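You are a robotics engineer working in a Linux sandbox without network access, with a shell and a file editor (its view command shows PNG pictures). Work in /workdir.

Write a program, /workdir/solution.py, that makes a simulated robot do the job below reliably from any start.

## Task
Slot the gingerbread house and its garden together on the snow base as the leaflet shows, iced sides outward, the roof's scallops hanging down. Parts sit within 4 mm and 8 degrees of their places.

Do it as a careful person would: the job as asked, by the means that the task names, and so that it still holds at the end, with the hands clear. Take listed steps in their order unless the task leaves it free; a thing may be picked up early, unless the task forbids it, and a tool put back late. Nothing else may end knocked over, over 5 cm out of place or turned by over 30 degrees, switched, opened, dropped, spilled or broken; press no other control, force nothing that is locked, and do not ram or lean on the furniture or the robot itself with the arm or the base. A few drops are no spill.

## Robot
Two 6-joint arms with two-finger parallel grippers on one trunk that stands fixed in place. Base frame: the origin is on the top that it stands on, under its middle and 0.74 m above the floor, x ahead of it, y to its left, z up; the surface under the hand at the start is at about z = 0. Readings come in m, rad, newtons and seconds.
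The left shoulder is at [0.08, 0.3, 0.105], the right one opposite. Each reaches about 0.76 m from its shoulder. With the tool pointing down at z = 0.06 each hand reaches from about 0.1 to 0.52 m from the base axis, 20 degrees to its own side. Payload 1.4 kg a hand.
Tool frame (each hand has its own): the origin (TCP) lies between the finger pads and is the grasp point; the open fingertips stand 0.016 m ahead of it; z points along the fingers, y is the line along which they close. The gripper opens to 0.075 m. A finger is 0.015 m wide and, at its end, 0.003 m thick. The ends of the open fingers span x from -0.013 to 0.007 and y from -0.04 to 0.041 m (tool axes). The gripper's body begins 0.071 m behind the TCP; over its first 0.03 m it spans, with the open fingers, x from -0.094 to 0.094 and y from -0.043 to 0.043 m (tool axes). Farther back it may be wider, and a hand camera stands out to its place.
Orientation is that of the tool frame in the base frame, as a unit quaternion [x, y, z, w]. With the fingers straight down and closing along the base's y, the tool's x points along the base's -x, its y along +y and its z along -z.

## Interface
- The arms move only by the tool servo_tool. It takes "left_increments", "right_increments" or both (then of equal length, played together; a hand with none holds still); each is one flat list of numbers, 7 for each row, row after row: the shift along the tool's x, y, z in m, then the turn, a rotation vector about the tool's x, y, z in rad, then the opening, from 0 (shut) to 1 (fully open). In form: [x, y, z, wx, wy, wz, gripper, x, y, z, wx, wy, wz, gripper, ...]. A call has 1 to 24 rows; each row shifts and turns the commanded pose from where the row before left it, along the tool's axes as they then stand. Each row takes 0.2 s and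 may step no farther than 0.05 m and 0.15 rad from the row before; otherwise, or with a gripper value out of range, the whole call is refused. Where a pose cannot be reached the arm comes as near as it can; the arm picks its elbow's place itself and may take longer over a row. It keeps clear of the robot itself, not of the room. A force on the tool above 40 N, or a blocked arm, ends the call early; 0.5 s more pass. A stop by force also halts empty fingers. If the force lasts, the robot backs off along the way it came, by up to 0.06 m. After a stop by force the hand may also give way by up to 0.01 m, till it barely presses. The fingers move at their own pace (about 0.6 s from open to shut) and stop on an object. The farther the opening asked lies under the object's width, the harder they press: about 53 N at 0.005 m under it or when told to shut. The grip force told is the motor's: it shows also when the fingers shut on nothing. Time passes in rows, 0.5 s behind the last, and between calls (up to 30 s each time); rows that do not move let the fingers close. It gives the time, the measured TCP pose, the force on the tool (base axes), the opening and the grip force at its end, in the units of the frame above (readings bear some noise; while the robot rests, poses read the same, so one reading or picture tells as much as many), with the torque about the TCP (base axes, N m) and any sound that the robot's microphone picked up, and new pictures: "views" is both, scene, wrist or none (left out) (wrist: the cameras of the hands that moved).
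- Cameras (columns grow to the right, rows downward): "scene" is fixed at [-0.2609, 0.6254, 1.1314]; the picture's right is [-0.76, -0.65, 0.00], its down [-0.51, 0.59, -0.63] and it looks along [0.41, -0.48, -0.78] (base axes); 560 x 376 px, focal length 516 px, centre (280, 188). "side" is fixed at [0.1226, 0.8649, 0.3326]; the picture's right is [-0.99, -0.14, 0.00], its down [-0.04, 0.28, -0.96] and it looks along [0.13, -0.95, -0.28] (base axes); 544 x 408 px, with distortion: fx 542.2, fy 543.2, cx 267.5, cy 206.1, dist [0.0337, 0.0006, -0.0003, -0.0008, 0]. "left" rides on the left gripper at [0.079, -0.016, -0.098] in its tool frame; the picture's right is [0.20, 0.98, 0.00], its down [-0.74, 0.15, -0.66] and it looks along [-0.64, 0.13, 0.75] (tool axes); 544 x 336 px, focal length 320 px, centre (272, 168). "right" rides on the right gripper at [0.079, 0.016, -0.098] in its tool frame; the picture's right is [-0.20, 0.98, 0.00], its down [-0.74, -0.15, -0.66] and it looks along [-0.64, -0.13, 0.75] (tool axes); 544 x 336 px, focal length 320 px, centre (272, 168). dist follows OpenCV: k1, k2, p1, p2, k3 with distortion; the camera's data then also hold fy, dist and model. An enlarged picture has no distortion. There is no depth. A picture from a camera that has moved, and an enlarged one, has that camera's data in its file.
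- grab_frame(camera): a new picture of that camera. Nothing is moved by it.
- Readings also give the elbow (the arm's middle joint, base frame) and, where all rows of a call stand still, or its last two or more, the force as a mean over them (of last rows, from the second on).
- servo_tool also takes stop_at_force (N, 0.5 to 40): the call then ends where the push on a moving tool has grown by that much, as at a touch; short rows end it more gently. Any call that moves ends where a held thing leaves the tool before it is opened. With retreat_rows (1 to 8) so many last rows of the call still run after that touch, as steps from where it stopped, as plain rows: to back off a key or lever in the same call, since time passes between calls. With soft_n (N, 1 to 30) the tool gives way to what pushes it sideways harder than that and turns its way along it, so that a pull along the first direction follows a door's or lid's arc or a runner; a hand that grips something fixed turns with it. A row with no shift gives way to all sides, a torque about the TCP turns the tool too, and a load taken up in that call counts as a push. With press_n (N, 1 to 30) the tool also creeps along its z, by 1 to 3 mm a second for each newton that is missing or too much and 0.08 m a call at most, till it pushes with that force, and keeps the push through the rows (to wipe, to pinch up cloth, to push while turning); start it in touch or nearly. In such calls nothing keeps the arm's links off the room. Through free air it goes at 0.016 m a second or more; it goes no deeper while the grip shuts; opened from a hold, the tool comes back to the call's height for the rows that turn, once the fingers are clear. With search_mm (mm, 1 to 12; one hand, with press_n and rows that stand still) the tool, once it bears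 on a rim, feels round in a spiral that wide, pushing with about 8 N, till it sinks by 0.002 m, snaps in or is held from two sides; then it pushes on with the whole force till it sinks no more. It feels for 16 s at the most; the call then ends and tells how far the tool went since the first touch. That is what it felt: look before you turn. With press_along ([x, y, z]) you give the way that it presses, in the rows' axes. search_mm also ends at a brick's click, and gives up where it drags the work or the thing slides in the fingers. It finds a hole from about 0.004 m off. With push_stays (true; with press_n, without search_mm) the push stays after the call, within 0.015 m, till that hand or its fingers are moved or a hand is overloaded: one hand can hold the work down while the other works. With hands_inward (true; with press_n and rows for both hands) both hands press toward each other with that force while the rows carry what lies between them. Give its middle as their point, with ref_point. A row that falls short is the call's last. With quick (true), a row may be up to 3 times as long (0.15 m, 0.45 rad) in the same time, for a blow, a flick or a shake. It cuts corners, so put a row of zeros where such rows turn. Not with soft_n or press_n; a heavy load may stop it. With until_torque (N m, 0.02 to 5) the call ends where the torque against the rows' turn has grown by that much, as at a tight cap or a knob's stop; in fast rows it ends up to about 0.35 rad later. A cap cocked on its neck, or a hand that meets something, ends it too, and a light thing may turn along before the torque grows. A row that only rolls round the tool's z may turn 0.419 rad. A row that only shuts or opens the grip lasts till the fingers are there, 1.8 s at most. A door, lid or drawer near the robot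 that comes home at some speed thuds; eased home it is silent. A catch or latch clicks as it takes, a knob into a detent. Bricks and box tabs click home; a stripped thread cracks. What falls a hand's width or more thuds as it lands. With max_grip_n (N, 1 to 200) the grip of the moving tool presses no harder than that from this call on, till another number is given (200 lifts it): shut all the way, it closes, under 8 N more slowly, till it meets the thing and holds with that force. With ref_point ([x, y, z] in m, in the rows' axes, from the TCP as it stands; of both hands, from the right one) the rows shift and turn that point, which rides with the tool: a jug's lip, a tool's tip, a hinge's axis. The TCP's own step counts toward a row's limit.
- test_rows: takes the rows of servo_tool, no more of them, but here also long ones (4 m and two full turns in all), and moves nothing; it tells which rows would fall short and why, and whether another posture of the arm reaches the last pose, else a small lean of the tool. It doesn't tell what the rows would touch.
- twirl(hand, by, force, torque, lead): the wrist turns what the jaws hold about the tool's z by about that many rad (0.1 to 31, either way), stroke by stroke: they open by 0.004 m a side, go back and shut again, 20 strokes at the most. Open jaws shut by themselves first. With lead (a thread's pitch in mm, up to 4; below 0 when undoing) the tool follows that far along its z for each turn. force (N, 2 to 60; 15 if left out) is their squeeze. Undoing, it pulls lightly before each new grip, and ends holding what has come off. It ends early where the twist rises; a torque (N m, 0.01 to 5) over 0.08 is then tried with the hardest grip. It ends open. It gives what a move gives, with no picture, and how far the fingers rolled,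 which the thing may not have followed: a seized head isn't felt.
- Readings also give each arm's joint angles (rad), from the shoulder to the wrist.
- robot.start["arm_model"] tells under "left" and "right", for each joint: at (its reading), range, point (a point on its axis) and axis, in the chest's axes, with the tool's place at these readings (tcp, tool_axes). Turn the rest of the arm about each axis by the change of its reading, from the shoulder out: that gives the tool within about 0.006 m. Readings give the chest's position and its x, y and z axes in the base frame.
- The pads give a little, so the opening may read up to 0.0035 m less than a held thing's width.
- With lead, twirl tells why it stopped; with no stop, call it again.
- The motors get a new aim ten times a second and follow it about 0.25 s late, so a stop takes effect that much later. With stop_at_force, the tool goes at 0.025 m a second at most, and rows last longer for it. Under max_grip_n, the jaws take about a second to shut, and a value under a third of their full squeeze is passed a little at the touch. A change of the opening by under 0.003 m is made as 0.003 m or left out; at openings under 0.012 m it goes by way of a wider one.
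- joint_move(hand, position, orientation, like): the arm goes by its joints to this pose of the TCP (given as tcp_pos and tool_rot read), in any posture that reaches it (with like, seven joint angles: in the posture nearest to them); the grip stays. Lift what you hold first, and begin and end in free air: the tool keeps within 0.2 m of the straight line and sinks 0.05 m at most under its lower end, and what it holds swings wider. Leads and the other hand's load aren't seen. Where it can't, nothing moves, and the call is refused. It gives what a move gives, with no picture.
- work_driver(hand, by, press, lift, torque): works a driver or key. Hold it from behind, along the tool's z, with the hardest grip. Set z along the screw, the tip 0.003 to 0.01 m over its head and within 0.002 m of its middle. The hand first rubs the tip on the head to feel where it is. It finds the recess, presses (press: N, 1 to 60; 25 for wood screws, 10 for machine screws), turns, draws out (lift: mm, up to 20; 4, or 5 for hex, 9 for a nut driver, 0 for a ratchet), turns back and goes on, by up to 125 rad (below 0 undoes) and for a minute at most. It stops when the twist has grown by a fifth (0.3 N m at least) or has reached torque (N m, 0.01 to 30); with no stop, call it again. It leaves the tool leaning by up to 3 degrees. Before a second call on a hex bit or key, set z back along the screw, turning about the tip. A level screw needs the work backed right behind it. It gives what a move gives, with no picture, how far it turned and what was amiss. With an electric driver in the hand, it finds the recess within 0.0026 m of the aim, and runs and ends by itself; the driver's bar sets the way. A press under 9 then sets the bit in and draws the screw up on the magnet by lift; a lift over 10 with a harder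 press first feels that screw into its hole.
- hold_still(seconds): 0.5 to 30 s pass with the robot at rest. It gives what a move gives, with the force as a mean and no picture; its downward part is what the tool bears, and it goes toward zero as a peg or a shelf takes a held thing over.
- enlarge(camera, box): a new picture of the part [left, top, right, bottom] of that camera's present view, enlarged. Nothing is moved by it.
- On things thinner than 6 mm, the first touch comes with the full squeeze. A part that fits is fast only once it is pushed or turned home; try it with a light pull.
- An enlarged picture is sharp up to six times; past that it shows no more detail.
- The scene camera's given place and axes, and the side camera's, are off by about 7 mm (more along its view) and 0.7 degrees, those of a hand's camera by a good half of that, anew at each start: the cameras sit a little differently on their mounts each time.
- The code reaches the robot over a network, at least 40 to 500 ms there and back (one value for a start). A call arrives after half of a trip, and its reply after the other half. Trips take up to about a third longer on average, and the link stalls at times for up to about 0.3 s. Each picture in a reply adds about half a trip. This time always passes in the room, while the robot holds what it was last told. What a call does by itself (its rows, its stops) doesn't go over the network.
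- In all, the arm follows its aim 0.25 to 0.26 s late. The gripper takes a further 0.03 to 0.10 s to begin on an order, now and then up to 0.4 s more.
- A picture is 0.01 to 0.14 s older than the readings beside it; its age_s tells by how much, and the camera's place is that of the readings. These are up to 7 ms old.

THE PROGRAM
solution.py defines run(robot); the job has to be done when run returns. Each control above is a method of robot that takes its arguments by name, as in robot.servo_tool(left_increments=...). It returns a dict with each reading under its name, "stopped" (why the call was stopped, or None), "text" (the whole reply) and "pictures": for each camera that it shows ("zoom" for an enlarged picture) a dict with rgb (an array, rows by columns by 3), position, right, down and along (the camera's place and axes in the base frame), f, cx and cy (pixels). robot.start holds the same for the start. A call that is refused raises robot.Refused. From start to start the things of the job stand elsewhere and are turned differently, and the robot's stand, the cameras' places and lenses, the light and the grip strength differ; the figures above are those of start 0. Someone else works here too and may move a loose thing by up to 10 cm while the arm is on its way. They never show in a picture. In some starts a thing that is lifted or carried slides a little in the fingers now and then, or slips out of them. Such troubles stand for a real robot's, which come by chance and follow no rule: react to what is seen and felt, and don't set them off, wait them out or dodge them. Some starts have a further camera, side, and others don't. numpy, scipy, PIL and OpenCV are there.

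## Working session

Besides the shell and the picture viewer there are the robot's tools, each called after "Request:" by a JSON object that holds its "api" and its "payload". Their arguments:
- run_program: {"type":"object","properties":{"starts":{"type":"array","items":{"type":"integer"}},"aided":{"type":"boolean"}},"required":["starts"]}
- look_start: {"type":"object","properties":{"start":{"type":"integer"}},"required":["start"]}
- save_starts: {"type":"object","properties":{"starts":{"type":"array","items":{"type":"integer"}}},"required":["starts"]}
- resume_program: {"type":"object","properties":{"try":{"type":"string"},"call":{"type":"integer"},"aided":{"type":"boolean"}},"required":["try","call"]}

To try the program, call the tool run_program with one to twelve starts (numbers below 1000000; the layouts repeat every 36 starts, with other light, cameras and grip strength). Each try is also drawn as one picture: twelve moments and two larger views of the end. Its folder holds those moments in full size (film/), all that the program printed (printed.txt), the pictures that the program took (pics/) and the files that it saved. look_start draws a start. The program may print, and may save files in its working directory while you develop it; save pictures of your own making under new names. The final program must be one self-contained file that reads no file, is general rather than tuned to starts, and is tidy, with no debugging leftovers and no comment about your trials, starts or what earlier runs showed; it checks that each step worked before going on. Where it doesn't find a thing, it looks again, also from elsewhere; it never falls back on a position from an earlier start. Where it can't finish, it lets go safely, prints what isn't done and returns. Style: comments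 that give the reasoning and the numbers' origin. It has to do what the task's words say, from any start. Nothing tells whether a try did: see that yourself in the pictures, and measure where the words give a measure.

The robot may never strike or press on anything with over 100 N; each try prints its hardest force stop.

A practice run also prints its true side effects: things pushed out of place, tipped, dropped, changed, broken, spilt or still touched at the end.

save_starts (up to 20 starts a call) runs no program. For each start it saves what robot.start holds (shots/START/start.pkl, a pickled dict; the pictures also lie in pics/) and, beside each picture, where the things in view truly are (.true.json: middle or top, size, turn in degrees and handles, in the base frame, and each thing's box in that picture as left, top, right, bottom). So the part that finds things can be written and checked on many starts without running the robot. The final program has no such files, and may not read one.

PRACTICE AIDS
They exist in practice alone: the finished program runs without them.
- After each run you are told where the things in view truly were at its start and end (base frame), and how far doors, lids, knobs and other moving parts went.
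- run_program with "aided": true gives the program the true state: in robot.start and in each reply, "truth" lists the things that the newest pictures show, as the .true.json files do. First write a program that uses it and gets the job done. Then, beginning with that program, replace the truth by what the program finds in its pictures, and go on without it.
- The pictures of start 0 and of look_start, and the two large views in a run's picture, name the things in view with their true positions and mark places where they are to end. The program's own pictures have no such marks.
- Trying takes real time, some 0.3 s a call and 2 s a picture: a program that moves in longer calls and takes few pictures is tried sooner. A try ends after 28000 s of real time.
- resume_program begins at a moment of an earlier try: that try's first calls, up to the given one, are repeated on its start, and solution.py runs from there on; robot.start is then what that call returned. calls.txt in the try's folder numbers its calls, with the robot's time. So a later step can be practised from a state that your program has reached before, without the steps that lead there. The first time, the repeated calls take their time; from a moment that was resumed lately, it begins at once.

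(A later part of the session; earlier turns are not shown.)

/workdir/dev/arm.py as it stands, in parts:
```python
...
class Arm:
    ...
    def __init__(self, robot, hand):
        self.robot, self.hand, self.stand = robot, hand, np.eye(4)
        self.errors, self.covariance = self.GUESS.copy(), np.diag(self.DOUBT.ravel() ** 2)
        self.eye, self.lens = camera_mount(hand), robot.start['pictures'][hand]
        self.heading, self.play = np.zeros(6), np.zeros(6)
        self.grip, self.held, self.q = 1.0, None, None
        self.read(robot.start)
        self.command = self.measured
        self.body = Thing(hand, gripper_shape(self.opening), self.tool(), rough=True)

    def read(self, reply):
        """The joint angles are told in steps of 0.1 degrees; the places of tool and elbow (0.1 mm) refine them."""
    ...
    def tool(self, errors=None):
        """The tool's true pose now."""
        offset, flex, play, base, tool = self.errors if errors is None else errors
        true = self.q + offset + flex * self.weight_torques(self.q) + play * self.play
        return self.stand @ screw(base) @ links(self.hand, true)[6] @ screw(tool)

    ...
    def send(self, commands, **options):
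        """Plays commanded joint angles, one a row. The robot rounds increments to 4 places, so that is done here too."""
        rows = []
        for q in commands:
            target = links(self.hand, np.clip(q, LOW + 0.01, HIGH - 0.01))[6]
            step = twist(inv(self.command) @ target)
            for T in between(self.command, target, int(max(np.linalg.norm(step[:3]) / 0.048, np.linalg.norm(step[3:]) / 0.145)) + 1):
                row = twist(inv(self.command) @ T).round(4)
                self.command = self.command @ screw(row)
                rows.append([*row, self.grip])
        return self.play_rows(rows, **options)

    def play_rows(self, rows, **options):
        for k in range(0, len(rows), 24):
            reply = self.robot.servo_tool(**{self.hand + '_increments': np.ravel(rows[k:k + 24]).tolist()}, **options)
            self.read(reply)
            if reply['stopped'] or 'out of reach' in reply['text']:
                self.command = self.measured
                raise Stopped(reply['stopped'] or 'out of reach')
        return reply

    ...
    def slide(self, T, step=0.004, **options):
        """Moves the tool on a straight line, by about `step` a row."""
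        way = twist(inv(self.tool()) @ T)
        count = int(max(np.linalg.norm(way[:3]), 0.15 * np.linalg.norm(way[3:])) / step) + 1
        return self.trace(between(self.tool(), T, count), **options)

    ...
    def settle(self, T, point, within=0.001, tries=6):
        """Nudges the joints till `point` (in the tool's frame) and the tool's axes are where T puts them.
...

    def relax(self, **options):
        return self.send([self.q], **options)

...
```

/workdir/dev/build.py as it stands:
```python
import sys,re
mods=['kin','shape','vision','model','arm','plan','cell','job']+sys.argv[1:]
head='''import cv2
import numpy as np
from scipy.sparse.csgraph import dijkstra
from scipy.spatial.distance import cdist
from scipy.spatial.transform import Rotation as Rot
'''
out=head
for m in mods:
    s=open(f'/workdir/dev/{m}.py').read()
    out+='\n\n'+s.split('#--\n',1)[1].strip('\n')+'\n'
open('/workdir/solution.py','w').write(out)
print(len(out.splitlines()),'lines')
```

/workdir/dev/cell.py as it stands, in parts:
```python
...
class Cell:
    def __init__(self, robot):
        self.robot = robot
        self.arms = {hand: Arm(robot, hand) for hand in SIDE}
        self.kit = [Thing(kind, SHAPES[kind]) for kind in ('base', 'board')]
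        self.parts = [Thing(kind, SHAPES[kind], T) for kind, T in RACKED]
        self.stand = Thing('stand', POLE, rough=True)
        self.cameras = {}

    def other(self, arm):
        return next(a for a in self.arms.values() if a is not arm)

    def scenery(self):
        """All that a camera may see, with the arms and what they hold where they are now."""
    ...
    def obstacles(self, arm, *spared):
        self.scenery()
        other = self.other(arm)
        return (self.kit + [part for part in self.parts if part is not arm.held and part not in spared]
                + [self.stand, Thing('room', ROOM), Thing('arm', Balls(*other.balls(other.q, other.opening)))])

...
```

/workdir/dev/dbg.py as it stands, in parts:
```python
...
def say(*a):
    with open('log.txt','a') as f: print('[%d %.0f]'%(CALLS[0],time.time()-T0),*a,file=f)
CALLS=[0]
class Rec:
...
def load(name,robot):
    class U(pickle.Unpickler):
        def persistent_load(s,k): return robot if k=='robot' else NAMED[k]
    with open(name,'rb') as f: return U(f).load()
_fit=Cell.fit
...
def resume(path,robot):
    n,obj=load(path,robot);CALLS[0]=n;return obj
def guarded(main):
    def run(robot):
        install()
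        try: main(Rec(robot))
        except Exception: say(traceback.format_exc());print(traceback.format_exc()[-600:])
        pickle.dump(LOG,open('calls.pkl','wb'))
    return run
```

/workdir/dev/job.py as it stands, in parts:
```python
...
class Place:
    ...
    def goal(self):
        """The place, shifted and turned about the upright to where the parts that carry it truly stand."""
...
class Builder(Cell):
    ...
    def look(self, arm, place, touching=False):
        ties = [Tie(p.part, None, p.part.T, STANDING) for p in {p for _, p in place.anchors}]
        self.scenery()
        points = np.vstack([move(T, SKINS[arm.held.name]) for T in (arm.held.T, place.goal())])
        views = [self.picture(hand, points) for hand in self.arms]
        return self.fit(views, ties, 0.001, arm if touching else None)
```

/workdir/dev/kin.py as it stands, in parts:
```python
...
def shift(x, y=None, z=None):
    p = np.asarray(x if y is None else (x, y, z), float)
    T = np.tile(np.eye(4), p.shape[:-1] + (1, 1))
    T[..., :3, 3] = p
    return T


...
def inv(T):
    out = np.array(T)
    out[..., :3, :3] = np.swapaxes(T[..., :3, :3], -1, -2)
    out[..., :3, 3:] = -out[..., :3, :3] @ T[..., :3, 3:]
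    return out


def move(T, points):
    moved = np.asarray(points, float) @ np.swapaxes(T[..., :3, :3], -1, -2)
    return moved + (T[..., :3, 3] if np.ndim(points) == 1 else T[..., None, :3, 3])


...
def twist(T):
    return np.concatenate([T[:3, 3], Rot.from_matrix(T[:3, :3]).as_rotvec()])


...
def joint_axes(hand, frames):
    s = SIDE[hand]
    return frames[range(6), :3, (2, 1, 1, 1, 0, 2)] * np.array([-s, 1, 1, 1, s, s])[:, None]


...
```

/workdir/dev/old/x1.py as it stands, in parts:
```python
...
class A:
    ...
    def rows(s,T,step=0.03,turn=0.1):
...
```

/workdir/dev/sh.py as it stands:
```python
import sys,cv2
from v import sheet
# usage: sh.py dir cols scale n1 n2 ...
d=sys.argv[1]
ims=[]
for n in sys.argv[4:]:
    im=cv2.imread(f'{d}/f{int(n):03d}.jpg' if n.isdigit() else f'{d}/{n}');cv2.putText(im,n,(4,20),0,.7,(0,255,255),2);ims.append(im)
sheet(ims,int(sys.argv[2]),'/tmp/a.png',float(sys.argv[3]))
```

```bash
cd /workdir; grep -E "MODE|seen|REPLY|Trace" runs/033_start4/log.txt | cut -c1-520; grep -A1 "fit " runs/033_start4/log.txt | grep wall | sed 's/.*wall/wall/; s/sd \[[^]]*\]//' | head -24
```

```text
[62 12] MODE 0 n 1 (-1.6 0.4 z2.8 y-1) s(-0.2 0.2 z0.9 y0) (0.6 0.2 z-3.2 y2)
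[64 14]    seen (0.3 -0.2 z-3.1 y-0)
[80 43] MODE 1 n 12 (-2.6 1.8 z0.9 y3) d(-1.5 1.1 z0.4 y-1) (-1.8 1.4 z-0.6 y-0) (-1.7 1.2 z-0.6 y-0) (-1.6 1.3 z-0.5 y-1) (-1.5 0.9 z-0.5 y-0) (-1.4 1.1 z-0.6 y-1) (-1.4 1.1 z-0.6 y-0) (-1.3 0.9 z-0.8 y-1) (-1.6 0.9 z-0.8 y-1) (-1.3 1.1 z-0.8 y-1) (-1.4 0.8 z-0.8 y-0) (-1.4 1.0 z-0.8 y-1) (-1.3 0.8 z-0.9 y-0)
[82 45]    seen (-0.7 0.6 z-1.6 y2)
[98 128] MODE 2 n 12 (-3.6 2.3 z4.7 y2) d(-2.8 1.6 z-0.1 y-4) (-3.1 1.9 z-1.0 y-3) (-3.1 1.8 z-1.0 y-3) (-3.0 1.7 z-1.0 y-3) (-2.9 1.7 z-1.0 y-3) (-2.9 1.5 z-0.9 y-3) (-2.8 1.4 z-0.9 y-4) (-2.8 1.4 z-0.9 y-3) (-2.8 1.3 z-0.9 y-3) (-2.7 1.2 z-1.0 y-3) (-2.8 1.4 z-1.1 y-4) (-2.6 1.5 z-1.1 y-3) (-2.5 1.4 z-1.1 y-3)
[100 130]    seen (-2.2 1.3 z-0.8 y-3)
[108 142] MODE 0 n 1 (-0.0 2.7 z1.0 y-0) s(-0.8 0.1 z0.1 y-1) (-0.2 0.4 z-6.5 y-1)
[110 144]    seen (-1.2 -0.3 z-6.0 y-1)
[116 156] MODE 1 n 2 (-4.1 -2.4 z2.3 y-6) d(0.3 -0.5 z-0.5 y-3) (-0.1 -0.7 z-1.3 y1) (-0.4 -0.7 z-2.2 y2)
[118 158]    seen (0.7 -1.1 z-2.3 y-2)
[134 262] MODE 2 n 12 (-0.5 -0.1 z0.9 y0) d(-2.6 1.7 z0.6 y2) (-2.1 1.4 z0.1 y-1) (-2.4 1.4 z-0.1 y-2) (-2.4 1.0 z-0.0 y-3) (-2.4 0.9 z-0.0 y-4) (-2.3 0.9 z-0.1 y-3) (-2.3 0.9 z-0.1 y-3) (-2.2 1.0 z-0.1 y-3) (-2.0 0.8 z0.0 y-3) (-2.0 0.9 z-0.1 y-3) (-1.9 0.7 z-0.1 y-3) (-1.8 0.9 z-0.1 y-3) (-2.0 0.8 z-0.2 y-3)
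[136 265]    seen (-2.0 0.8 z-0.2 y-3)
[198 405] MODE 0 n 12 (-3.6 0.3 z1.6 y-2) s(-0.3 0.4 z1.2 y-0) (-0.1 -0.6 z-0.1 y0) s(-1.7 1.3 z1.5 y0) (-0.7 -0.2 z0.3 y-0) s(-0.8 0.6 z0.4 y-1) (-0.8 -0.2 z-0.2 y-0) s(-0.8 0.4 z0.4 y-1) (-1.3 0.1 z-0.1 y-0) s(-1.1 0.6 z-0.1 y-1) (-1.4 0.2 z-0.7 y0) s(-1.0 0.5 z-0.1 y-1) (-1.3 -0.0 z-0.6 y-1) s(-0.7 0.1 z1.0 y-1) (-0.6 -0.9 z-0.5 y-1) s(-1.0 1.2 z2.4 y2) (-1.1 -0.3 z-0.2 y0) s(-1.1 0.6 z1.3 y-0) (0.7 -1.6 z-0.4 y-1) s(-0.9 0.4 z1.0 y0) (-0.8 -0.9 z-0.4 y-1) s(0.1 -0.4 z1.1 y-0) (1.2 -2.1 z-0.7 y-1) s(-0.5 0.0 z1.
[200 408]    seen (-0.2 -1.3 z-0.5 y-1)
[216 449] MODE 1 n 12 (-4.2 -1.4 z3.0 y-2) d(-1.8 0.9 z-0.3 y2) (-1.5 0.8 z-0.4 y2) (-1.5 0.7 z-0.5 y1) (-1.4 0.6 z-0.5 y1) (-1.6 0.3 z-0.5 y1) (-1.6 0.3 z-0.5 y-0) (-1.3 0.1 z-0.4 y0) (-1.4 0.2 z-0.5 y-0) (-1.4 -0.0 z-0.6 y-1) (-1.5 0.0 z-0.7 y-0) (-1.5 0.0 z-0.7 y-0) (-1.6 -0.1 z-0.7 y-1) (-1.5 0.0 z-0.8 y-1)
[218 452]    seen (-1.5 0.0 z-0.8 y-1)
[234 561] MODE 2 n 12 (-2.9 1.5 z1.8 y1) d(-2.1 1.8 z-0.6 y2) (-2.1 1.5 z-0.6 y2) (-2.0 1.4 z-0.6 y2) (-2.1 1.4 z-0.8 y2) (-2.0 1.4 z-0.7 y2) (-2.0 1.4 z-0.7 y2) (-1.9 1.4 z-0.7 y2) (-1.7 1.2 z-0.6 y2) (-1.7 1.3 z-0.6 y3) (-1.7 1.3 z-0.7 y3) (-1.7 1.2 z-0.6 y2) (-1.7 1.1 z-0.6 y2) (-1.6 1.0 z-0.7 y2)
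[236 564]    seen (-1.6 1.0 z-0.7 y2)
[299 707] MODE 0 n 12 (-1.9 1.9 z2.2 y0) s(-0.6 0.9 z-0.1 y1) (0.2 0.3 z-0.5 y-2) s(-1.0 0.5 z0.8 y-1) (-0.5 0.3 z-0.9 y0) s(-1.7 1.1 z0.0 y-2) (-1.3 1.2 z-1.0 y0) s(-1.3 0.8 z0.3 y-2) (-0.3 0.1 z-0.8 y-1) s(-1.6 1.3 z0.2 y-1) (-0.8 -0.1 z-0.8 y-1) s(-1.0 0.6 z-0.1 y-0) (-1.2 -0.0 z-0.9 y0) s(-0.1 -0.2 z0.7 y-0) (1.1 -1.6 z-0.9 y0) s(0.3 -0.4 z0.9 y-0) (1.0 -1.6 z-0.8 y0) s(-1.1 -0.1 z0.5 y-1) (-0.4 0.0 z-1.1 y1) s(-1.4 0.6 z-0.4 y-1) (-1.1 0.5 z-1.5 y0) s(0.4 -0.4 z0.6 y-0) (1.5 -1.3 z-1.2 y2) s(-0.8 1.2 z0.5 y1) 
[301 709]    seen (-0.3 0.0 z-1.3 y2)
[317 747] MODE 1 n 12 (-2.2 3.2 z1.3 y2) d(-0.5 0.5 z-0.5 y4) (-0.0 0.8 z-1.0 y3) (-0.4 0.4 z-1.2 y3) (-0.2 0.8 z-1.5 y2) (-0.3 0.5 z-1.4 y2) (-0.2 0.5 z-1.4 y2) (-0.2 0.4 z-1.3 y3) (-0.2 0.5 z-1.4 y2) (-0.2 0.4 z-1.4 y2) (-0.2 0.4 z-1.4 y2) (-0.2 0.3 z-1.3 y3) (-0.2 0.4 z-1.4 y2) (-0.2 0.4 z-1.4 y2)
[319 750]    seen (-0.2 0.4 z-1.4 y2)
[335 859] MODE 2 n 12 (-4.2 0.9 z1.4 y-4) d(-3.3 1.8 z-1.1 y-1) (-3.7 1.9 z-1.8 y-2) (-3.5 1.6 z-1.8 y-1) (-3.4 1.6 z-1.8 y-1) (-3.2 1.4 z-1.6 y-1) (-3.2 1.1 z-1.6 y-2) (-3.3 1.0 z-1.6 y-3) (-3.3 0.7 z-1.6 y-3) (-3.4 0.7 z-1.6 y-3) (-3.3 0.8 z-1.6 y-3) (-3.3 0.7 z-1.6 y-3) (-3.1 0.9 z-1.6 y-3) (-3.2 0.7 z-1.6 y-2)
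[337 862]    seen (-3.2 0.7 z-1.6 y-2)
[360 909] MODE 0 n 4 (-1.7 1.0 z2.6 y-3) s(-0.3 1.0 z0.1 y0) (-0.4 -0.0 z-1.9 y-2) s(-2.3 1.4 z-1.0 y-1) (-2.1 1.2 z-1.8 y-1) s(-1.4 1.1 z0.4 y-0) (-0.7 -0.2 z-1.8 y1) s(0.0 -0.2 z1.4 y-0) (-1.0 0.0 z-2.1 y2)
[362 912]    seen (-1.0 0.0 z-2.1 y2)
[378 943] MODE 1 n 12 (-2.5 1.5 z1.9 y8) d(-2.9 1.6 z-1.9 y3) (-2.8 1.6 z-2.0 y3) (-2.8 1.6 z-2.0 y3) (-2.7 1.4 z-1.9 y2) (-1.5 1.0 z-1.7 y-5) (-1.0 0.8 z-1.6 y-3) (-1.2 0.6 z-1.8 y-1) (-1.2 0.6 z-1.8 y-2) (-1.2 0.6 z-1.8 y-1) (-1.2 0.6 z-1.8 y-2) (-1.1 0.5 z-1.8 y-1) (-1.1 0.5 z-1.8 y-2) (-1.1 0.5 z-1.9 y-1)
[380 945]    seen (-1.1 0.5 z-1.9 y-1)
[385 958] MODE 2 n 1 (-2.3 -0.9 z4.2 y-0) d(-0.9 0.5 z-0.9 y1) (-1.4 0.6 z-2.1 y-3)
[387 960]    seen (-1.4 0.6 z-2.1 y-3)
[400 979] MODE 0 n 2 (-3.5 2.5 z1.3 y1) s(-1.0 0.5 z0.8 y1) (-0.5 0.0 z-1.8 y1) s(-2.4 1.2 z0.7 y0) (-1.8 0.4 z-2.6 y1)
[402 981]    seen (-1.8 0.4 z-2.6 y1)
[407 989] MODE 1 n 1 (-2.1 1.0 z2.6 y-1) d(-3.0 2.3 z-2.3 y-2) (-3.0 2.1 z-2.2 y-1)
[409 991]    seen (-3.0 2.1 z-2.2 y-1)
[415 1009] MODE 2 n 2 (-3.0 3.7 z-0.1 y-1) d(1.4 0.6 z-0.1 y1) (0.9 0.1 z-2.0 y0) (1.1 0.2 z-2.0 y-0)
[417 1011]    seen (1.1 0.2 z-2.0 y-0)
wall 498 0.85 at [390.9  71.3  38.4] [ -0.6   0.3 -90.3]  seat d[ 0.4 -0.1 -1.  -2.1 -1.4  0.9]
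wall 535 0.77 at [393.7  69.8  29.9] [ -0.2   0.3 -90. ]  seat d[-0.3  0.2  0.7 -0.3 -4.9  0.3]
wall 463 0.70 at [394.7  70.3  24.2] [ -0.2  -0.2 -90. ]  seat d[ 0.2 -0.  -0.2  4.7  1.9  1.2]
wall 538 0.83 at [391.7  72.6  28.3] [ -0.7   0.3 -89.8]  seat d[ 0.2 -0.1 -0.6 -1.4  1.   0.5]
wall 548 0.75 at [394.1  71.2  26.8] [ -0.   -0.1 -90. ]  seat d[-0.3  0.   0.8  3.2 -3.4 -3.1]
wall 532 0.82 at [390.4  72.7  32.1] [ -0.7   0.6 -90. ]  seat d[ 0.3 -0.  -0.5 -7.2  4.1 -0.9]
wall 544 0.43 at [392.5  71.3  27.2] [ -0.1   0.6 -90.2]  seat d[-0.  -0.  -0.3  0.2 -6.1 -0.4]
wall 546 0.43 at [394.6  73.8  28.3] [ -0.4   0.6 -89.9]  seat d[-0.1  0.1  0.4 -0.1 -1.5  0.4]
wall 465 0.56 at [393.4  69.6  21.2] [ -0.6  -0.1 -90. ]  seat d[ 0.4 -0.3 -0.7  6.   6.9 -1.3]
wall 544 0.50 at [390.1  68.5  29.3] [ -0.5   0.  -90.2]  seat d[ 0.1 -0.3 -0.2 11.1  1.3  0.6]
wall 435 0.53 at [396.2  68.4  25.3] [  1.   -0.2 -89.9]  seat d[  0.3  -0.1   0.1   6.1 -20.    2.4]
wall 554 0.42 at [393.8  69.1  28.2] [  0.1   0.1 -90. ]  seat d[ 0.2 -0.1 -0.4  2.2 -5.5 -1. ]
wall 545 0.26 at [394.   71.2  27.9] [ -0.2   0.3 -90.2]  seat d[ 0. -0.  0.  0.  0.  0.]
wall 543 0.25 at [391.4  71.   28. ] [ -0.3   0.6 -90. ]  seat d[ 0. -0.  0.  0.  0.  0.]
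wall 545 0.23 at [395.3  70.1  27.9] [ -0.1  -0.  -90. ]  seat d[ 0. -0.  0.  0.  0.  0.]
wall 541 0.24 at [390.8  69.6  29.8] [ -0.4   0.3 -90. ]  seat d[ 0. -0.  0.  0.  0.  0.]
wall 551 0.24 at [394.5  70.7  27.2] [ -0.1   0.2 -90.1]  seat d[ 0. -0.  0.  0.  0.  0.]
wall 539 0.22 at [392.8  72.   29.3] [ -0.2   0.4 -89.9]  seat d[ 0. -0.  0.  0.  0.  0.]
wall 546 0.23 at [395.1  72.   27.1] [  0.2   0.3 -90. ]  seat d[ 0. -0.  0.  0.  0.  0.]
wall 546 0.21 at [393.7  72.8  29.4] [ -0.2   0.4 -90. ]  seat d[ 0. -0.  0.  0.  0.  0.]
wall 542 0.22 at [396.1  71.5  27.3] [  0.1   0.1 -89.9]  seat d[ 0. -0.  0.  0.  0.  0.]
wall 554 0.21 at [393.9  73.9  28.4] [ -0.3   0.4 -89.9]  seat d[ 0. -0.  0.  0.  0.  0.]
wall 543 0.21 at [396.6  71.1  27. ] [ -0.    0.1 -89.9]  seat d[ 0. -0.  0.  0.  0.  0.]
wall 540 0.22 at [391.6  71.9  28.5] [ -0.4   0.6 -90.2]  seat d[ 0. -0.  0.  0.  0.  0.]
```

```bash
cd /workdir/dev; cat > x.py <<'E'
from dbg import *
#--
def main(robot):
    b=resume('/workdir/runs/031_start4/c_b.pkl',robot);L,R=b.arms['left'],b.arms['right'];pl=b.places[0]
    L.slide(shift(0,0,.045)@pl.goal()@inv(L.seat));L.relax();q0=L.q.copy();c=q0.copy()
    def go(j,seq,rows=1):
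        out=[];oth=[]
        for d in seq:
            q=L.q.copy();c0=c.copy();c[j]=q0[j]+d/1e3;L.send(np.linspace(c0,c,rows+1)[1:]);out.append('%g:%.1f'%(d,(L.q-q0)[j]*1e3));oth.append(np.where(np.arange(6)==j,0,L.q-q))
        say('J',j+1,'rows',rows,' '.join(out),'\n   others rms',np.sqrt(np.mean(np.square(oth),0))*1e3)
    go(1,[40,-40]*4+[0]);go(1,[40,-40]*3+[0],4)
    for j,a,st in ((1,42,3),(0,16,2),(2,27,3),(3,27,3),(4,20,2),(5,20,4)):
        s=st*3 if j==1 else 0
        go(j,[*range(st+2*s,a+1,st),*range(0,-a-1,-st)[s//st*2:],0,a//2,0])
run=guarded(main)
E
python3 build.py dbg x; python3 sh.py ../runs/033_start4 1 .8 7 9 14
```

```text
1497 lines
```

Request:
{"api": "resume_program", "payload": {"try": "031_start4", "call": 53}}

```text
start 4: the program ran to its end; ended at 226 s after 140 calls; force stops 0; side effects: gb wall1 is still touched; picture: runs/034_start4/film.png
truly, at the start (base frame, m): gingerbread side wall middle [0.24, 0.25, 0.047], turned -90.0 degrees; gingerbread side wall middle [0.31, 0.25, 0.047], turned -90.0 degrees; gingerbread door gable middle [0.4, -0.2, 0.071], turned -90.0 degrees; gingerbread window gable middle [0.475, -0.2, 0.071], turned -90.0 degrees; gingerbread roof panel middle [0.39, 0.25, 0.045], turned -90.0 degrees; gingerbread roof panel middle [0.465, 0.25, 0.045], turned -90.0 degrees; gingerbread ridge strip middle [0.3, 0.392, 0.026], turned -90.0 degrees; gingerbread chimney middle [0.276, -0.197, 0.027], turned 73.0 degrees; gumdrop middle [0.372, -0.219, 0.02], turned -154.0 degrees; peppermint stick middle [0.385, -0.345, 0.042], turned -90.0 degrees; gingerbread fence middle [0.24, -0.155, 0.03], turned -90.0 degrees; gumdrop middle [0.291, -0.29, 0.02], turned -116.0 degrees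; peppermint stick middle [0.455, -0.345, 0.042], turned -90.0 degrees; gingerbread fence middle [0.24, -0.245, 0.03], turned -90.0 degrees; gingerbread fir tree middle [0.32, -0.155, 0.05], turned -90.0 degrees; gingerbread man middle [0.32, -0.24, 0.047], turned -90.0 degrees
truly, at the end (base frame, m): gingerbread side wall middle [0.24, 0.25, 0.047], turned -90.0 degrees; gingerbread side wall middle [0.393, 0.074, 0.093], turned -179.0 degrees; gingerbread door gable middle [0.4, -0.2, 0.071], turned -90.0 degrees; gingerbread window gable middle [0.475, -0.2, 0.071], turned -90.0 degrees; gingerbread roof panel middle [0.39, 0.25, 0.045], turned -90.0 degrees; gingerbread roof panel middle [0.465, 0.25, 0.045], turned -90.0 degrees; gingerbread ridge strip middle [0.3, 0.392, 0.026], turned -90.0 degrees; gingerbread chimney middle [0.276, -0.197, 0.027], turned 73.0 degrees; gumdrop middle [0.372, -0.219, 0.02], turned -154.0 degrees; peppermint stick middle [0.385, -0.345, 0.042], turned -90.0 degrees; gingerbread fence middle [0.24, -0.155, 0.03], turned -90.0 degrees; gumdrop middle [0.291, -0.29, 0.02], turned -116.0 degrees; peppermint stick middle [0.455, -0.345, 0.042], turned -90.0 degrees; gingerbread fence middle [0.24, -0.245, 0.03], turned -90.0 degrees; gingerbread fir tree middle [0.32, -0.155, 0.05], turned -90.0 degrees; gingerbread man middle [0.32, -0.24, 0.047], turned -90.0 degrees
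```

```bash
cd /workdir; cat runs/034_start4/log.txt
```

```text
[64 15] J 2 rows 1 40:18.0 -40:-4.8 40:18.9 -40:-14.8 40:17.4 -40:-12.9 40:11.6 -40:-13.5 0:-17.3 
   others rms [1.3 0.  4.2 1.6 0.6 0.5]
[71 28] J 2 rows 4 40:17.7 -40:-11.0 40:26.7 -40:-15.4 40:19.4 -40:-15.7 0:-15.0 
   others rms [1.5 0.  1.5 0.7 0.6 0.4]
[91 49] J 2 rows 1 21:0.6 24:7.2 27:7.5 30:7.6 33:19.1 36:19.2 39:19.2 42:27.0 -18:21.7 -21:11.7 -24:11.6 -27:11.5 -30:0.5 -33:0.4 -36:0.3 -39:-6.8 -42:-11.8 0:-9.1 21:9.0 0:10.1 
   others rms [0.9 0.  1.3 1.2 1.  0.6]
[111 70] J 1 rows 1 2:1.2 4:3.0 6:4.0 8:4.4 10:4.7 12:5.2 14:8.0 16:9.2 0:4.7 -2:4.1 -4:1.8 -6:0.4 -8:-1.8 -10:-3.3 -12:-4.3 -14:-5.7 -16:-7.3 0:-3.6 8:0.9 0:-1.0 
   others rms [0.  0.6 0.6 0.5 0.7 0.6]
[133 93] J 3 rows 1 3:1.0 6:1.1 9:1.1 12:1.1 15:10.5 18:10.1 21:10.2 24:20.6 27:20.6 0:19.6 -3:10.1 -6:10.2 -9:9.3 -12:-1.7 -15:-4.0 -18:-5.3 -21:-5.3 -24:-5.6 -27:-17.2 0:-19.1 13:1.8 0:4.0 
   others rms [1.  0.6 0.  0.4 0.6 0.5]
[155 115] J 4 rows 1 3:2.3 6:2.3 9:2.5 12:2.5 15:2.4 18:2.2 21:8.2 24:10.8 27:11.1 0:10.5 -3:8.9 -6:7.3 -9:8.5 -12:5.1 -15:5.1 -18:-5.0 -21:-7.5 -24:-7.8 -27:-7.8 0:-7.3 13:0.6 0:0.8 
   others rms [0.6 0.2 0.4 0.  0.3 0.4]
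[179 143] J 5 rows 1 2:1.7 4:1.8 6:1.8 8:3.2 10:3.2 12:3.0 14:3.0 16:3.3 18:3.9 20:3.9 0:2.5 -2:2.5 -4:1.2 -6:0.9 -8:1.0 -10:0.1 -12:0.6 -14:-4.0 -16:-9.8 -18:-9.8 -20:-9.8 0:-6.6 10:-4.4 0:-2.8 
   others rms [0.7 0.4 0.4 0.5 0.  0.5]
[193 158] J 6 rows 1 4:-0.1 8:1.3 12:1.3 16:1.3 20:7.9 0:8.8 -4:8.7 -8:1.2 -12:0.7 -16:-0.3 -20:-8.8 0:-7.2 10:-0.4 0:0.9 
   others rms [0.5 0.1 0.3 0.2 0.5 0. ]
```

View /tmp/a.png

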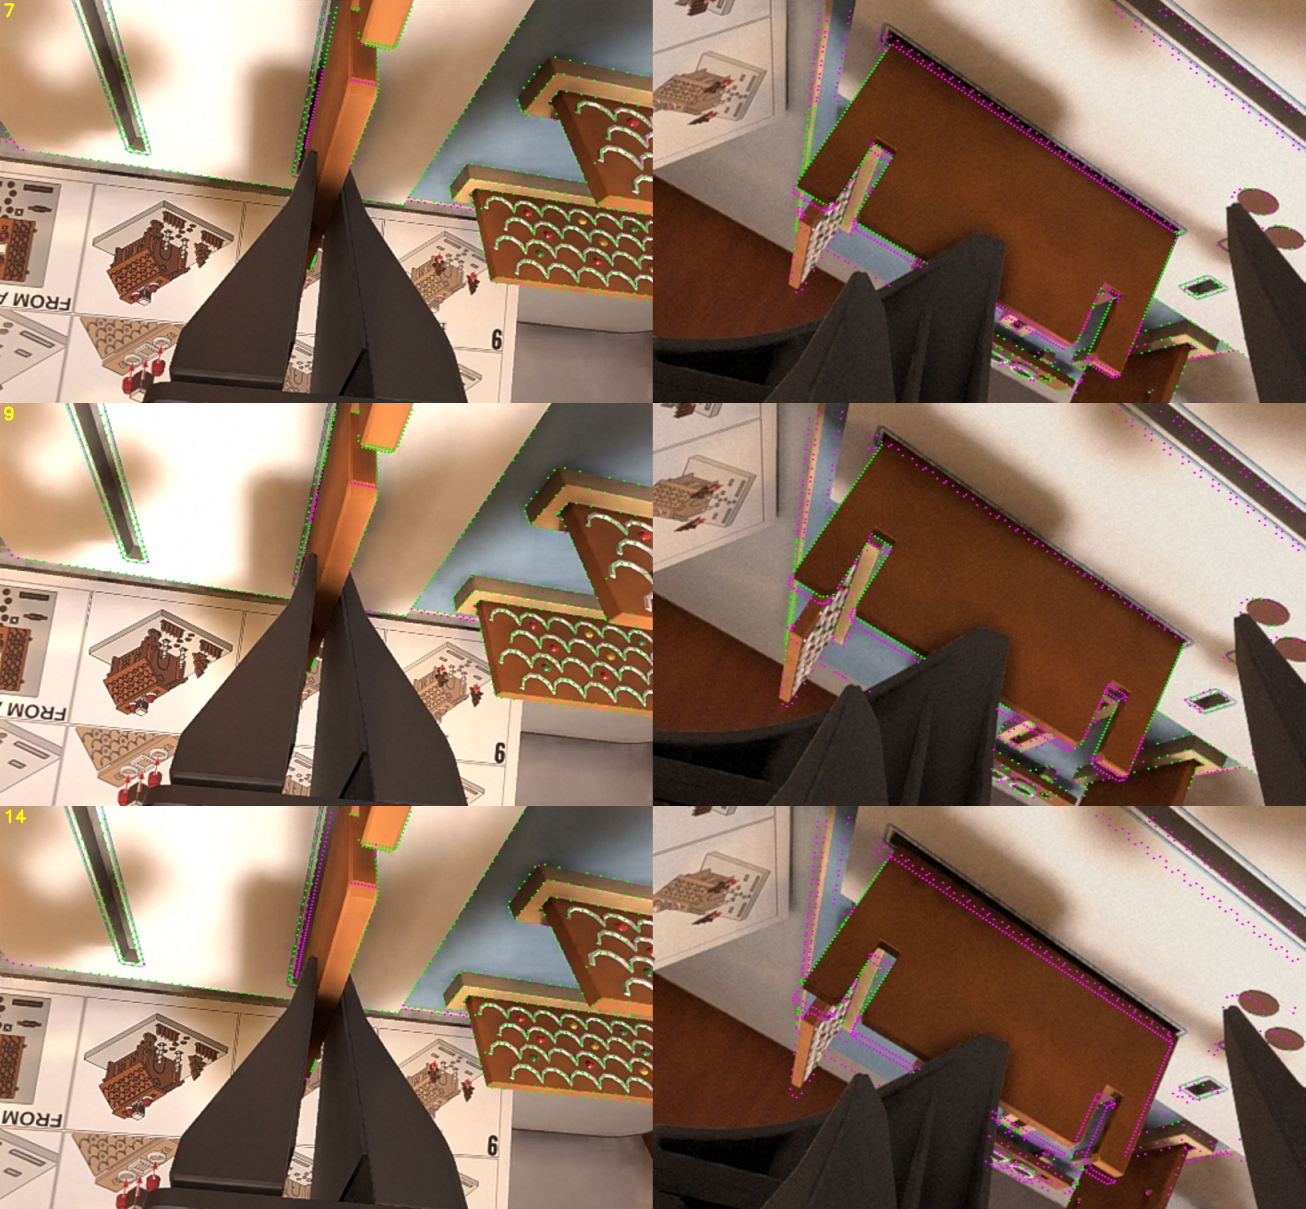

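```bash
cd /workdir/dev
python3 - <<'E'
s=open('arm.py').read()
s=s.replace("""            self.read(reply)
            if reply['stopped']""","""            self.read(reply)
            self.partner.read(reply)
            if reply['stopped']""")
s=s.replace("self.grip, self.held, self.q = 1.0, None, None","self.grip, self.held, self.q, self.partner = 1.0, None, None, None")
open('arm.py','w').write(s)
s=open('cell.py').read()
s=s.replace("""        self.kit = [""","""        self.arms['left'].partner, self.arms['right'].partner = self.arms['right'], self.arms['left']
        self.kit = [""")
s=s.replace("""    def other(self, arm):
        return next(a for a in self.arms.values() if a is not arm)

""","").replace("self.other(arm)","arm.partner")
open('cell.py','w').write(s)
s=open('job.py').read().replace("self.other(arm)","arm.partner");open('job.py','w').write(s)
s=open('dbg.py').read()
s=s.replace("    with open(name,'rb') as f: return U(f).load()","""    with open(name,'rb') as f: o=U(f).load()
    for c in o:
        if isinstance(c,Cell): c.arms['left'].partner,c.arms['right'].partner=c.arms['right'],c.arms['left']
    return o""")
open('dbg.py','w').write(s)
E
cat > x.py <<'E'
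from dbg import *
#--
def main(robot):
    b=resume('/workdir/runs/031_start4/c_b.pkl',robot);L,R=b.arms['left'],b.arms['right'];pl=b.places[0]
    L.slide(shift(0,0,.055)@pl.goal()@inv(L.seat));L.relax();q0=L.q.copy();c=q0.copy();rng=np.random.default_rng(0)
    def go(j,seq,n=9):
        out=[];oth=[]
        for k in range(n):
            t=q0[j]+rng.uniform(-.005,.005);q=L.q.copy();rows=np.tile(c,(len(seq),1));rows[:,j]=t+np.array(seq)/1e3;c[:]=rows[-1]
            L.send(rows);out.append(L.q[j]-t);oth.append(np.where(np.arange(6)==j,0,L.q-q))
        out=np.array(out)*1e3
        say('J',j+1,seq,out,'mean %.1f sd %.1f'%(out.mean(),out.std()),'others',np.sqrt(np.mean(np.square(oth),0))*1e3)
        c[j]=L.q[j]
    for seq in ([-40,-40,12],[-35,12,0],[-50,-50,-35,-20,-5,12],[35,-30,25,-20,15,-10,0],[30,30,-25,-25,20,20,-15,-15,10,0],[40,-40,30,-30,20,-20,0]): go(3,seq)
    for seq in ([-35,-35,11],[30,-26,22,-18,14,-10,0]): go(4,seq)
    for seq in ([-25,-25,8],[20,-17,14,-11,8,-5,0]): go(0,seq)
    for seq in ([-35,-35,10],[30,-26,22,-18,14,-10,0]): go(2,seq)
run=guarded(main)
E
python3 build.py dbg x
```

```text
1502 lines
```

Request:
{"api": "resume_program", "payload": {"try": "031_start4", "call": 53}}

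```text
start 4: the program ran to its end; ended at 292 s after 110 calls; force stops 0; side effects: gb wall1 is still touched; picture: runs/035_start4/film.png
truly, at the start (base frame, m): gingerbread side wall middle [0.24, 0.25, 0.047], turned -90.0 degrees; gingerbread side wall middle [0.31, 0.25, 0.047], turned -90.0 degrees; gingerbread door gable middle [0.4, -0.2, 0.071], turned -90.0 degrees; gingerbread window gable middle [0.475, -0.2, 0.071], turned -90.0 degrees; gingerbread roof panel middle [0.39, 0.25, 0.045], turned -90.0 degrees; gingerbread roof panel middle [0.465, 0.25, 0.045], turned -90.0 degrees; gingerbread ridge strip middle [0.3, 0.392, 0.026], turned -90.0 degrees; gingerbread chimney middle [0.276, -0.197, 0.027], turned 73.0 degrees; gumdrop middle [0.372, -0.219, 0.02], turned -154.0 degrees; peppermint stick middle [0.385, -0.345, 0.042], turned -90.0 degrees; gingerbread fence middle [0.24, -0.155, 0.03], turned -90.0 degrees; gumdrop middle [0.291, -0.29, 0.02], turned -116.0 degrees; peppermint stick middle [0.455, -0.345, 0.042], turned -90.0 degrees; gingerbread fence middle [0.24, -0.245, 0.03], turned -90.0 degrees; gingerbread fir tree middle [0.32, -0.155, 0.05], turned -90.0 degrees; gingerbread man middle [0.32, -0.24, 0.047], turned -90.0 degrees
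truly, at the end (base frame, m): gingerbread side wall middle [0.24, 0.25, 0.047], turned -90.0 degrees; gingerbread side wall middle [0.39, 0.074, 0.104], turned -180.0 degrees; gingerbread door gable middle [0.4, -0.2, 0.071], turned -90.0 degrees; gingerbread window gable middle [0.475, -0.2, 0.071], turned -90.0 degrees; gingerbread roof panel middle [0.39, 0.25, 0.045], turned -90.0 degrees; gingerbread roof panel middle [0.465, 0.25, 0.045], turned -90.0 degrees; gingerbread ridge strip middle [0.3, 0.392, 0.026], turned -90.0 degrees; gingerbread chimney middle [0.276, -0.197, 0.027], turned 73.0 degrees; gumdrop middle [0.372, -0.219, 0.02], turned -154.0 degrees; peppermint stick middle [0.385, -0.345, 0.042], turned -90.0 degrees; gingerbread fence middle [0.24, -0.155, 0.03], turned -90.0 degrees; gumdrop middle [0.291, -0.29, 0.02], turned -116.0 degrees; peppermint stick middle [0.455, -0.345, 0.042], turned -90.0 degrees; gingerbread fence middle [0.24, -0.245, 0.03], turned -90.0 degrees; gingerbread fir tree middle [0.32, -0.155, 0.05], turned -90.0 degrees; gingerbread man middle [0.32, -0.24, 0.047], turned -90.0 degrees
```

```bash
cd /workdir; cat runs/035_start4/log.txt
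```

```text
[64 20] J 4 [-40, -40, 12] [ -7.8  -4.8  -2.3  -6.6 -10.1  -5.   -6.1  -2.8  -8.8] mean -6.0 sd 2.5 others [1.3 0.1 0.3 0.  0.8 0.6]
[73 34] J 4 [-35, 12, 0] [-4.  -6.7  0.1 -3.7 -1.7 -6.7 -1.5 -4.8 -2.4] mean -3.5 sd 2.2 others [1.1 0.1 0.3 0.  0.6 0.4]
[82 55] J 4 [-50, -50, -35, -20, -5, 12] [ 1.2 -6.1  0.6  5.4  1.5  1.3  3.8 -0.5 -2.8] mean 0.5 sd 3.2 others [0.8 0.3 1.  0.  0.9 0.7]
[91 76] J 4 [35, -30, 25, -20, 15, -10, 0] [10.7 10.5  9.2 11.7 10.7 11.4  9.9 10.8  7.9] mean 10.3 sd 1.1 others [0.7 0.1 0.3 0.  0.8 0.7]
[100 105] J 4 [30, 30, -25, -25, 20, 20, -15, -15, 10, 0] [7.3 0.5 4.6 5.1 2.9 8.7 4.2 1.1 0.1] mean 3.8 sd 2.8 others [0.6 0.2 0.3 0.  0.6 0.3]
[109 129] J 4 [40, -40, 30, -30, 20, -20, 0] [ 5.4  4.7  5.3  6.5  6.3  5.1  7.   3.1 11.8] mean 6.1 sd 2.3 others [0.6 0.4 0.6 0.  0.4 0.3]
[118 143] J 5 [-35, -35, 11] [-11.7 -13.7 -14.6 -13.9 -11.4 -12.8 -13.9 -13.  -11.9] mean -13.0 sd 1.1 others [0.6 0.1 0.2 1.1 0.  0.8]
[127 166] J 5 [30, -26, 22, -18, 14, -10, 0] [-7.  -4.1 -6.1 -3.1 -6.7 -1.8 -1.8 -5.9 -5.5] mean -4.7 sd 1.9 others [0.8 0.1 0.2 0.4 0.  0.4]
[136 180] J 1 [-25, -25, 8] [-3.6 -4.5 -2.8 -2.  -2.7 -1.  -4.6 -3.9 -4.1] mean -3.2 sd 1.1 others [0.  0.8 1.1 0.6 0.8 0.8]
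[145 201] J 1 [20, -17, 14, -11, 8, -5, 0] [ 2.5  2.1 -1.3  1.9  0.3  0.7 -0.4  3.4  0.1] mean 1.0 sd 1.5 others [0.  0.5 1.6 0.5 0.7 0.6]
[154 215] J 3 [-35, -35, 10] [ -3.3   0.2  -4.2  -9.9  -9.2  -6.4   3.1 -10.5   1. ] mean -4.4 sd 4.8 others [1.4 0.6 0.  0.9 0.8 0.6]
[163 237] J 3 [30, -26, 22, -18, 14, -10, 0] [12.7  8.5 10.7  3.7  6.1  3.8 -0.4  4.2  0.3] mean 5.5 sd 4.2 others [1.3 0.9 0.  0.8 0.8 0.5]
```

```bash
cd /workdir/dev; python3 - <<'E'
s=open('arm.py').read()
s=s.replace('''    def relax(self''','''    def wrist_plan(self, T, points):
        """For `points` (in the tool's frame) to come where T puts them: the turns of the shoulder and the three wrist
        joints, how far each of those moves the points sideways, and the sideways miss if only the shoulder turns."""
        frames, now = self.frames(self.q), move(self.tool(), points)
        J = np.cross(joint_axes(self.hand, frames)[:, None], now - frames[:6, None, :3, 3])[[1, 3, 4, 5]]
        miss = move(T, points) - now
        A, b = (np.concatenate([x[..., :2].reshape(*x.shape[:-2], -1), 5 * x[..., 2].mean(-1)[..., None]], -1) for x in (J, miss))
        turns = np.linalg.solve(A @ A.T + 1e-4 * np.eye(4), A @ b)
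        left = (miss - J[0] * miss[:, 2].mean() / J[0, :, 2].mean())[:, :2]
        return turns, np.abs(turns) * np.linalg.norm(J[..., :2], axis=2).max(1), np.linalg.norm(left, axis=1).max()

    def align(self, T, points, within, tries=10):
        """Aims the points at their places below. A joint can't take a small step, as it jumps once it breaks free.
        So the wrist joints that are off are drawn back and run up to their mark anew, while all others keep still."""
        for _ in range(tries):
            turns, effects, miss = self.wrist_plan(T, points)
            if miss < within:
                return
            joints = 3 + np.nonzero(effects[1:] >= min(0.6 * within, effects[1:].max()))[0]
            marks = (self.q + self.errors[2] * (self.play - 1))[joints] + turns[joints - 2]
            rows = np.tile(self.order, (5, 1))
            rows[:, joints] = marks + np.outer((0, 0, 1, 1, 0), self.run_up[joints]) - np.outer((1, 1, 0, 0, 0), 0.032)
            self.send(rows)
            self.play[joints] = 1
            self.run_up[joints] = np.clip(self.run_up[joints] + 0.4 * (marks - self.q[joints]), 0.005, 0.03)

    def dip(self, depth, point):
        """Lowers a point of the tool (raises it, for a depth below 0) by the shoulder alone, which leaves the aim as it is."""
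        frames = self.frames(self.q)
        lever = -np.cross(joint_axes(self.hand, frames)[1], move(frames[6], point) - frames[1, :3, 3])[2]
        rows = np.tile(self.order, (6, 1))
        rows[:, 1] = self.q[1] + (0.021 if depth > 0 else -0.027) + depth / lever * np.linspace(-0.25, 1, 6)
        self.send(rows)

    def relax(self''')
s=s.replace("""        return self.play_rows(rows, **options)
""","""        self.order = np.array(commands[-1])
        return self.play_rows(rows, **options)
""")
s=s.replace("""                self.command = self.measured
                raise""","""                self.command, self.order = self.measured, self.q
                raise""")
s=s.replace("""        self.command = self.measured
        self.body""","""        self.command, self.order, self.run_up = self.measured, self.q, np.full(6, 0.014)
        self.body""")
open('arm.py','w').write(s)
E
cat > x.py <<'E'
from dbg import *
#--
def main(robot):
    b=resume('/workdir/runs/031_start4/c_b.pkl',robot);L,R=b.arms['left'],b.arms['right'];pl=b.places[0]
    L.run_up=np.full(6,.014)
    rng=np.random.default_rng(0);G=pl.goal();top=shift(0,0,.01)@G
    L.seat=load('/workdir/runs/031_start4/f015.pkl',robot)[0].arms['left'].seat
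    feet=np.array([(0,-.07,0),(0,.07,0)])
    def err():
        e=twist(L.tool()@L.seat@inv(top)@shift(top[:3,3]));p=(L.tool()@L.seat)[:3,3]-top[:3,3];return '(%.1f %.1f z%.1f y%.0f m%.2f)'%(*p*1e3,e[5]*1e3,L.wrist_plan(top@inv(L.seat),move(L.seat,feet))[2]*1e3),p[2]
    L.slide(shift(0,0,.012)@top@inv(L.seat));R.relax();b.look(L,pl)
    for trial in range(12):
        T=shift(*rng.normal(size=2)*.001,.007)@top@inv(L.seat)
        L.slide(T);L.settle(T,L.seat[:3,3],.002,3);L.relax();out=[err()[0]];pt=L.seat[:3,3]
        n=CALLS[0];L.align(top@inv(L.seat),move(L.seat,feet),.0004);out.append('a%d'%(CALLS[0]-n)+err()[0])
        b.look(L,pl);out.append('seen'+err()[0])
        n=CALLS[0];L.align(top@inv(L.seat),move(L.seat,feet),.0004);out.append('a%d'%(CALLS[0]-n)+err()[0])
        q=L.q;L.dip(err()[1]+.005,pt);out.append('dip'+err()[0]+str((L.q-q)*1e3))
        b.look(L,pl,True)
        say('TRIAL',*out,'seen',err()[0],L.run_up[3:]*1e3)
run=guarded(main)
E
python3 build.py dbg x
```

```text
1540 lines
```

Request:
{"api": "resume_program", "payload": {"try": "031_start4", "call": 53}}

```text
start 4: the program ran to its end; ended at 378 s after 222 calls; force stops 0; side effects: gb wall1 is still touched; picture: runs/036_start4/film.png
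truly, at the start (base frame, m): gingerbread side wall middle [0.24, 0.25, 0.047], turned -90.0 degrees; gingerbread side wall middle [0.31, 0.25, 0.047], turned -90.0 degrees; gingerbread door gable middle [0.4, -0.2, 0.071], turned -90.0 degrees; gingerbread window gable middle [0.475, -0.2, 0.071], turned -90.0 degrees; gingerbread roof panel middle [0.39, 0.25, 0.045], turned -90.0 degrees; gingerbread roof panel middle [0.465, 0.25, 0.045], turned -90.0 degrees; gingerbread ridge strip middle [0.3, 0.392, 0.026], turned -90.0 degrees; gingerbread chimney middle [0.276, -0.197, 0.027], turned 73.0 degrees; gumdrop middle [0.372, -0.219, 0.02], turned -154.0 degrees; peppermint stick middle [0.385, -0.345, 0.042], turned -90.0 degrees; gingerbread fence middle [0.24, -0.155, 0.03], turned -90.0 degrees; gumdrop middle [0.291, -0.29, 0.02], turned -116.0 degrees; peppermint stick middle [0.455, -0.345, 0.042], turned -90.0 degrees; gingerbread fence middle [0.24, -0.245, 0.03], turned -90.0 degrees; gingerbread fir tree middle [0.32, -0.155, 0.05], turned -90.0 degrees; gingerbread man middle [0.32, -0.24, 0.047], turned -90.0 degrees
truly, at the end (base frame, m): gingerbread side wall middle [0.24, 0.25, 0.047], turned -90.0 degrees; gingerbread side wall middle [0.395, 0.07, 0.058], turned -180.0 degrees; gingerbread door gable middle [0.4, -0.2, 0.071], turned -90.0 degrees; gingerbread window gable middle [0.475, -0.2, 0.071], turned -90.0 degrees; gingerbread roof panel middle [0.39, 0.25, 0.045], turned -90.0 degrees; gingerbread roof panel middle [0.465, 0.25, 0.045], turned -90.0 degrees; gingerbread ridge strip middle [0.3, 0.392, 0.026], turned -90.0 degrees; gingerbread chimney middle [0.276, -0.197, 0.027], turned 73.0 degrees; gumdrop middle [0.372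, -0.219, 0.02], turned -154.0 degrees; peppermint stick middle [0.385, -0.345, 0.042], turned -90.0 degrees; gingerbread fence middle [0.24, -0.155, 0.03], turned -90.0 degrees; gumdrop middle [0.291, -0.29, 0.02], turned -116.0 degrees; peppermint stick middle [0.455, -0.345, 0.042], turned -90.0 degrees; gingerbread fence middle [0.24, -0.245, 0.03], turned -90.0 degrees; gingerbread fir tree middle [0.32, -0.155, 0.05], turned -90.0 degrees; gingerbread man middle [0.32, -0.24, 0.047], turned -90.0 degrees
```

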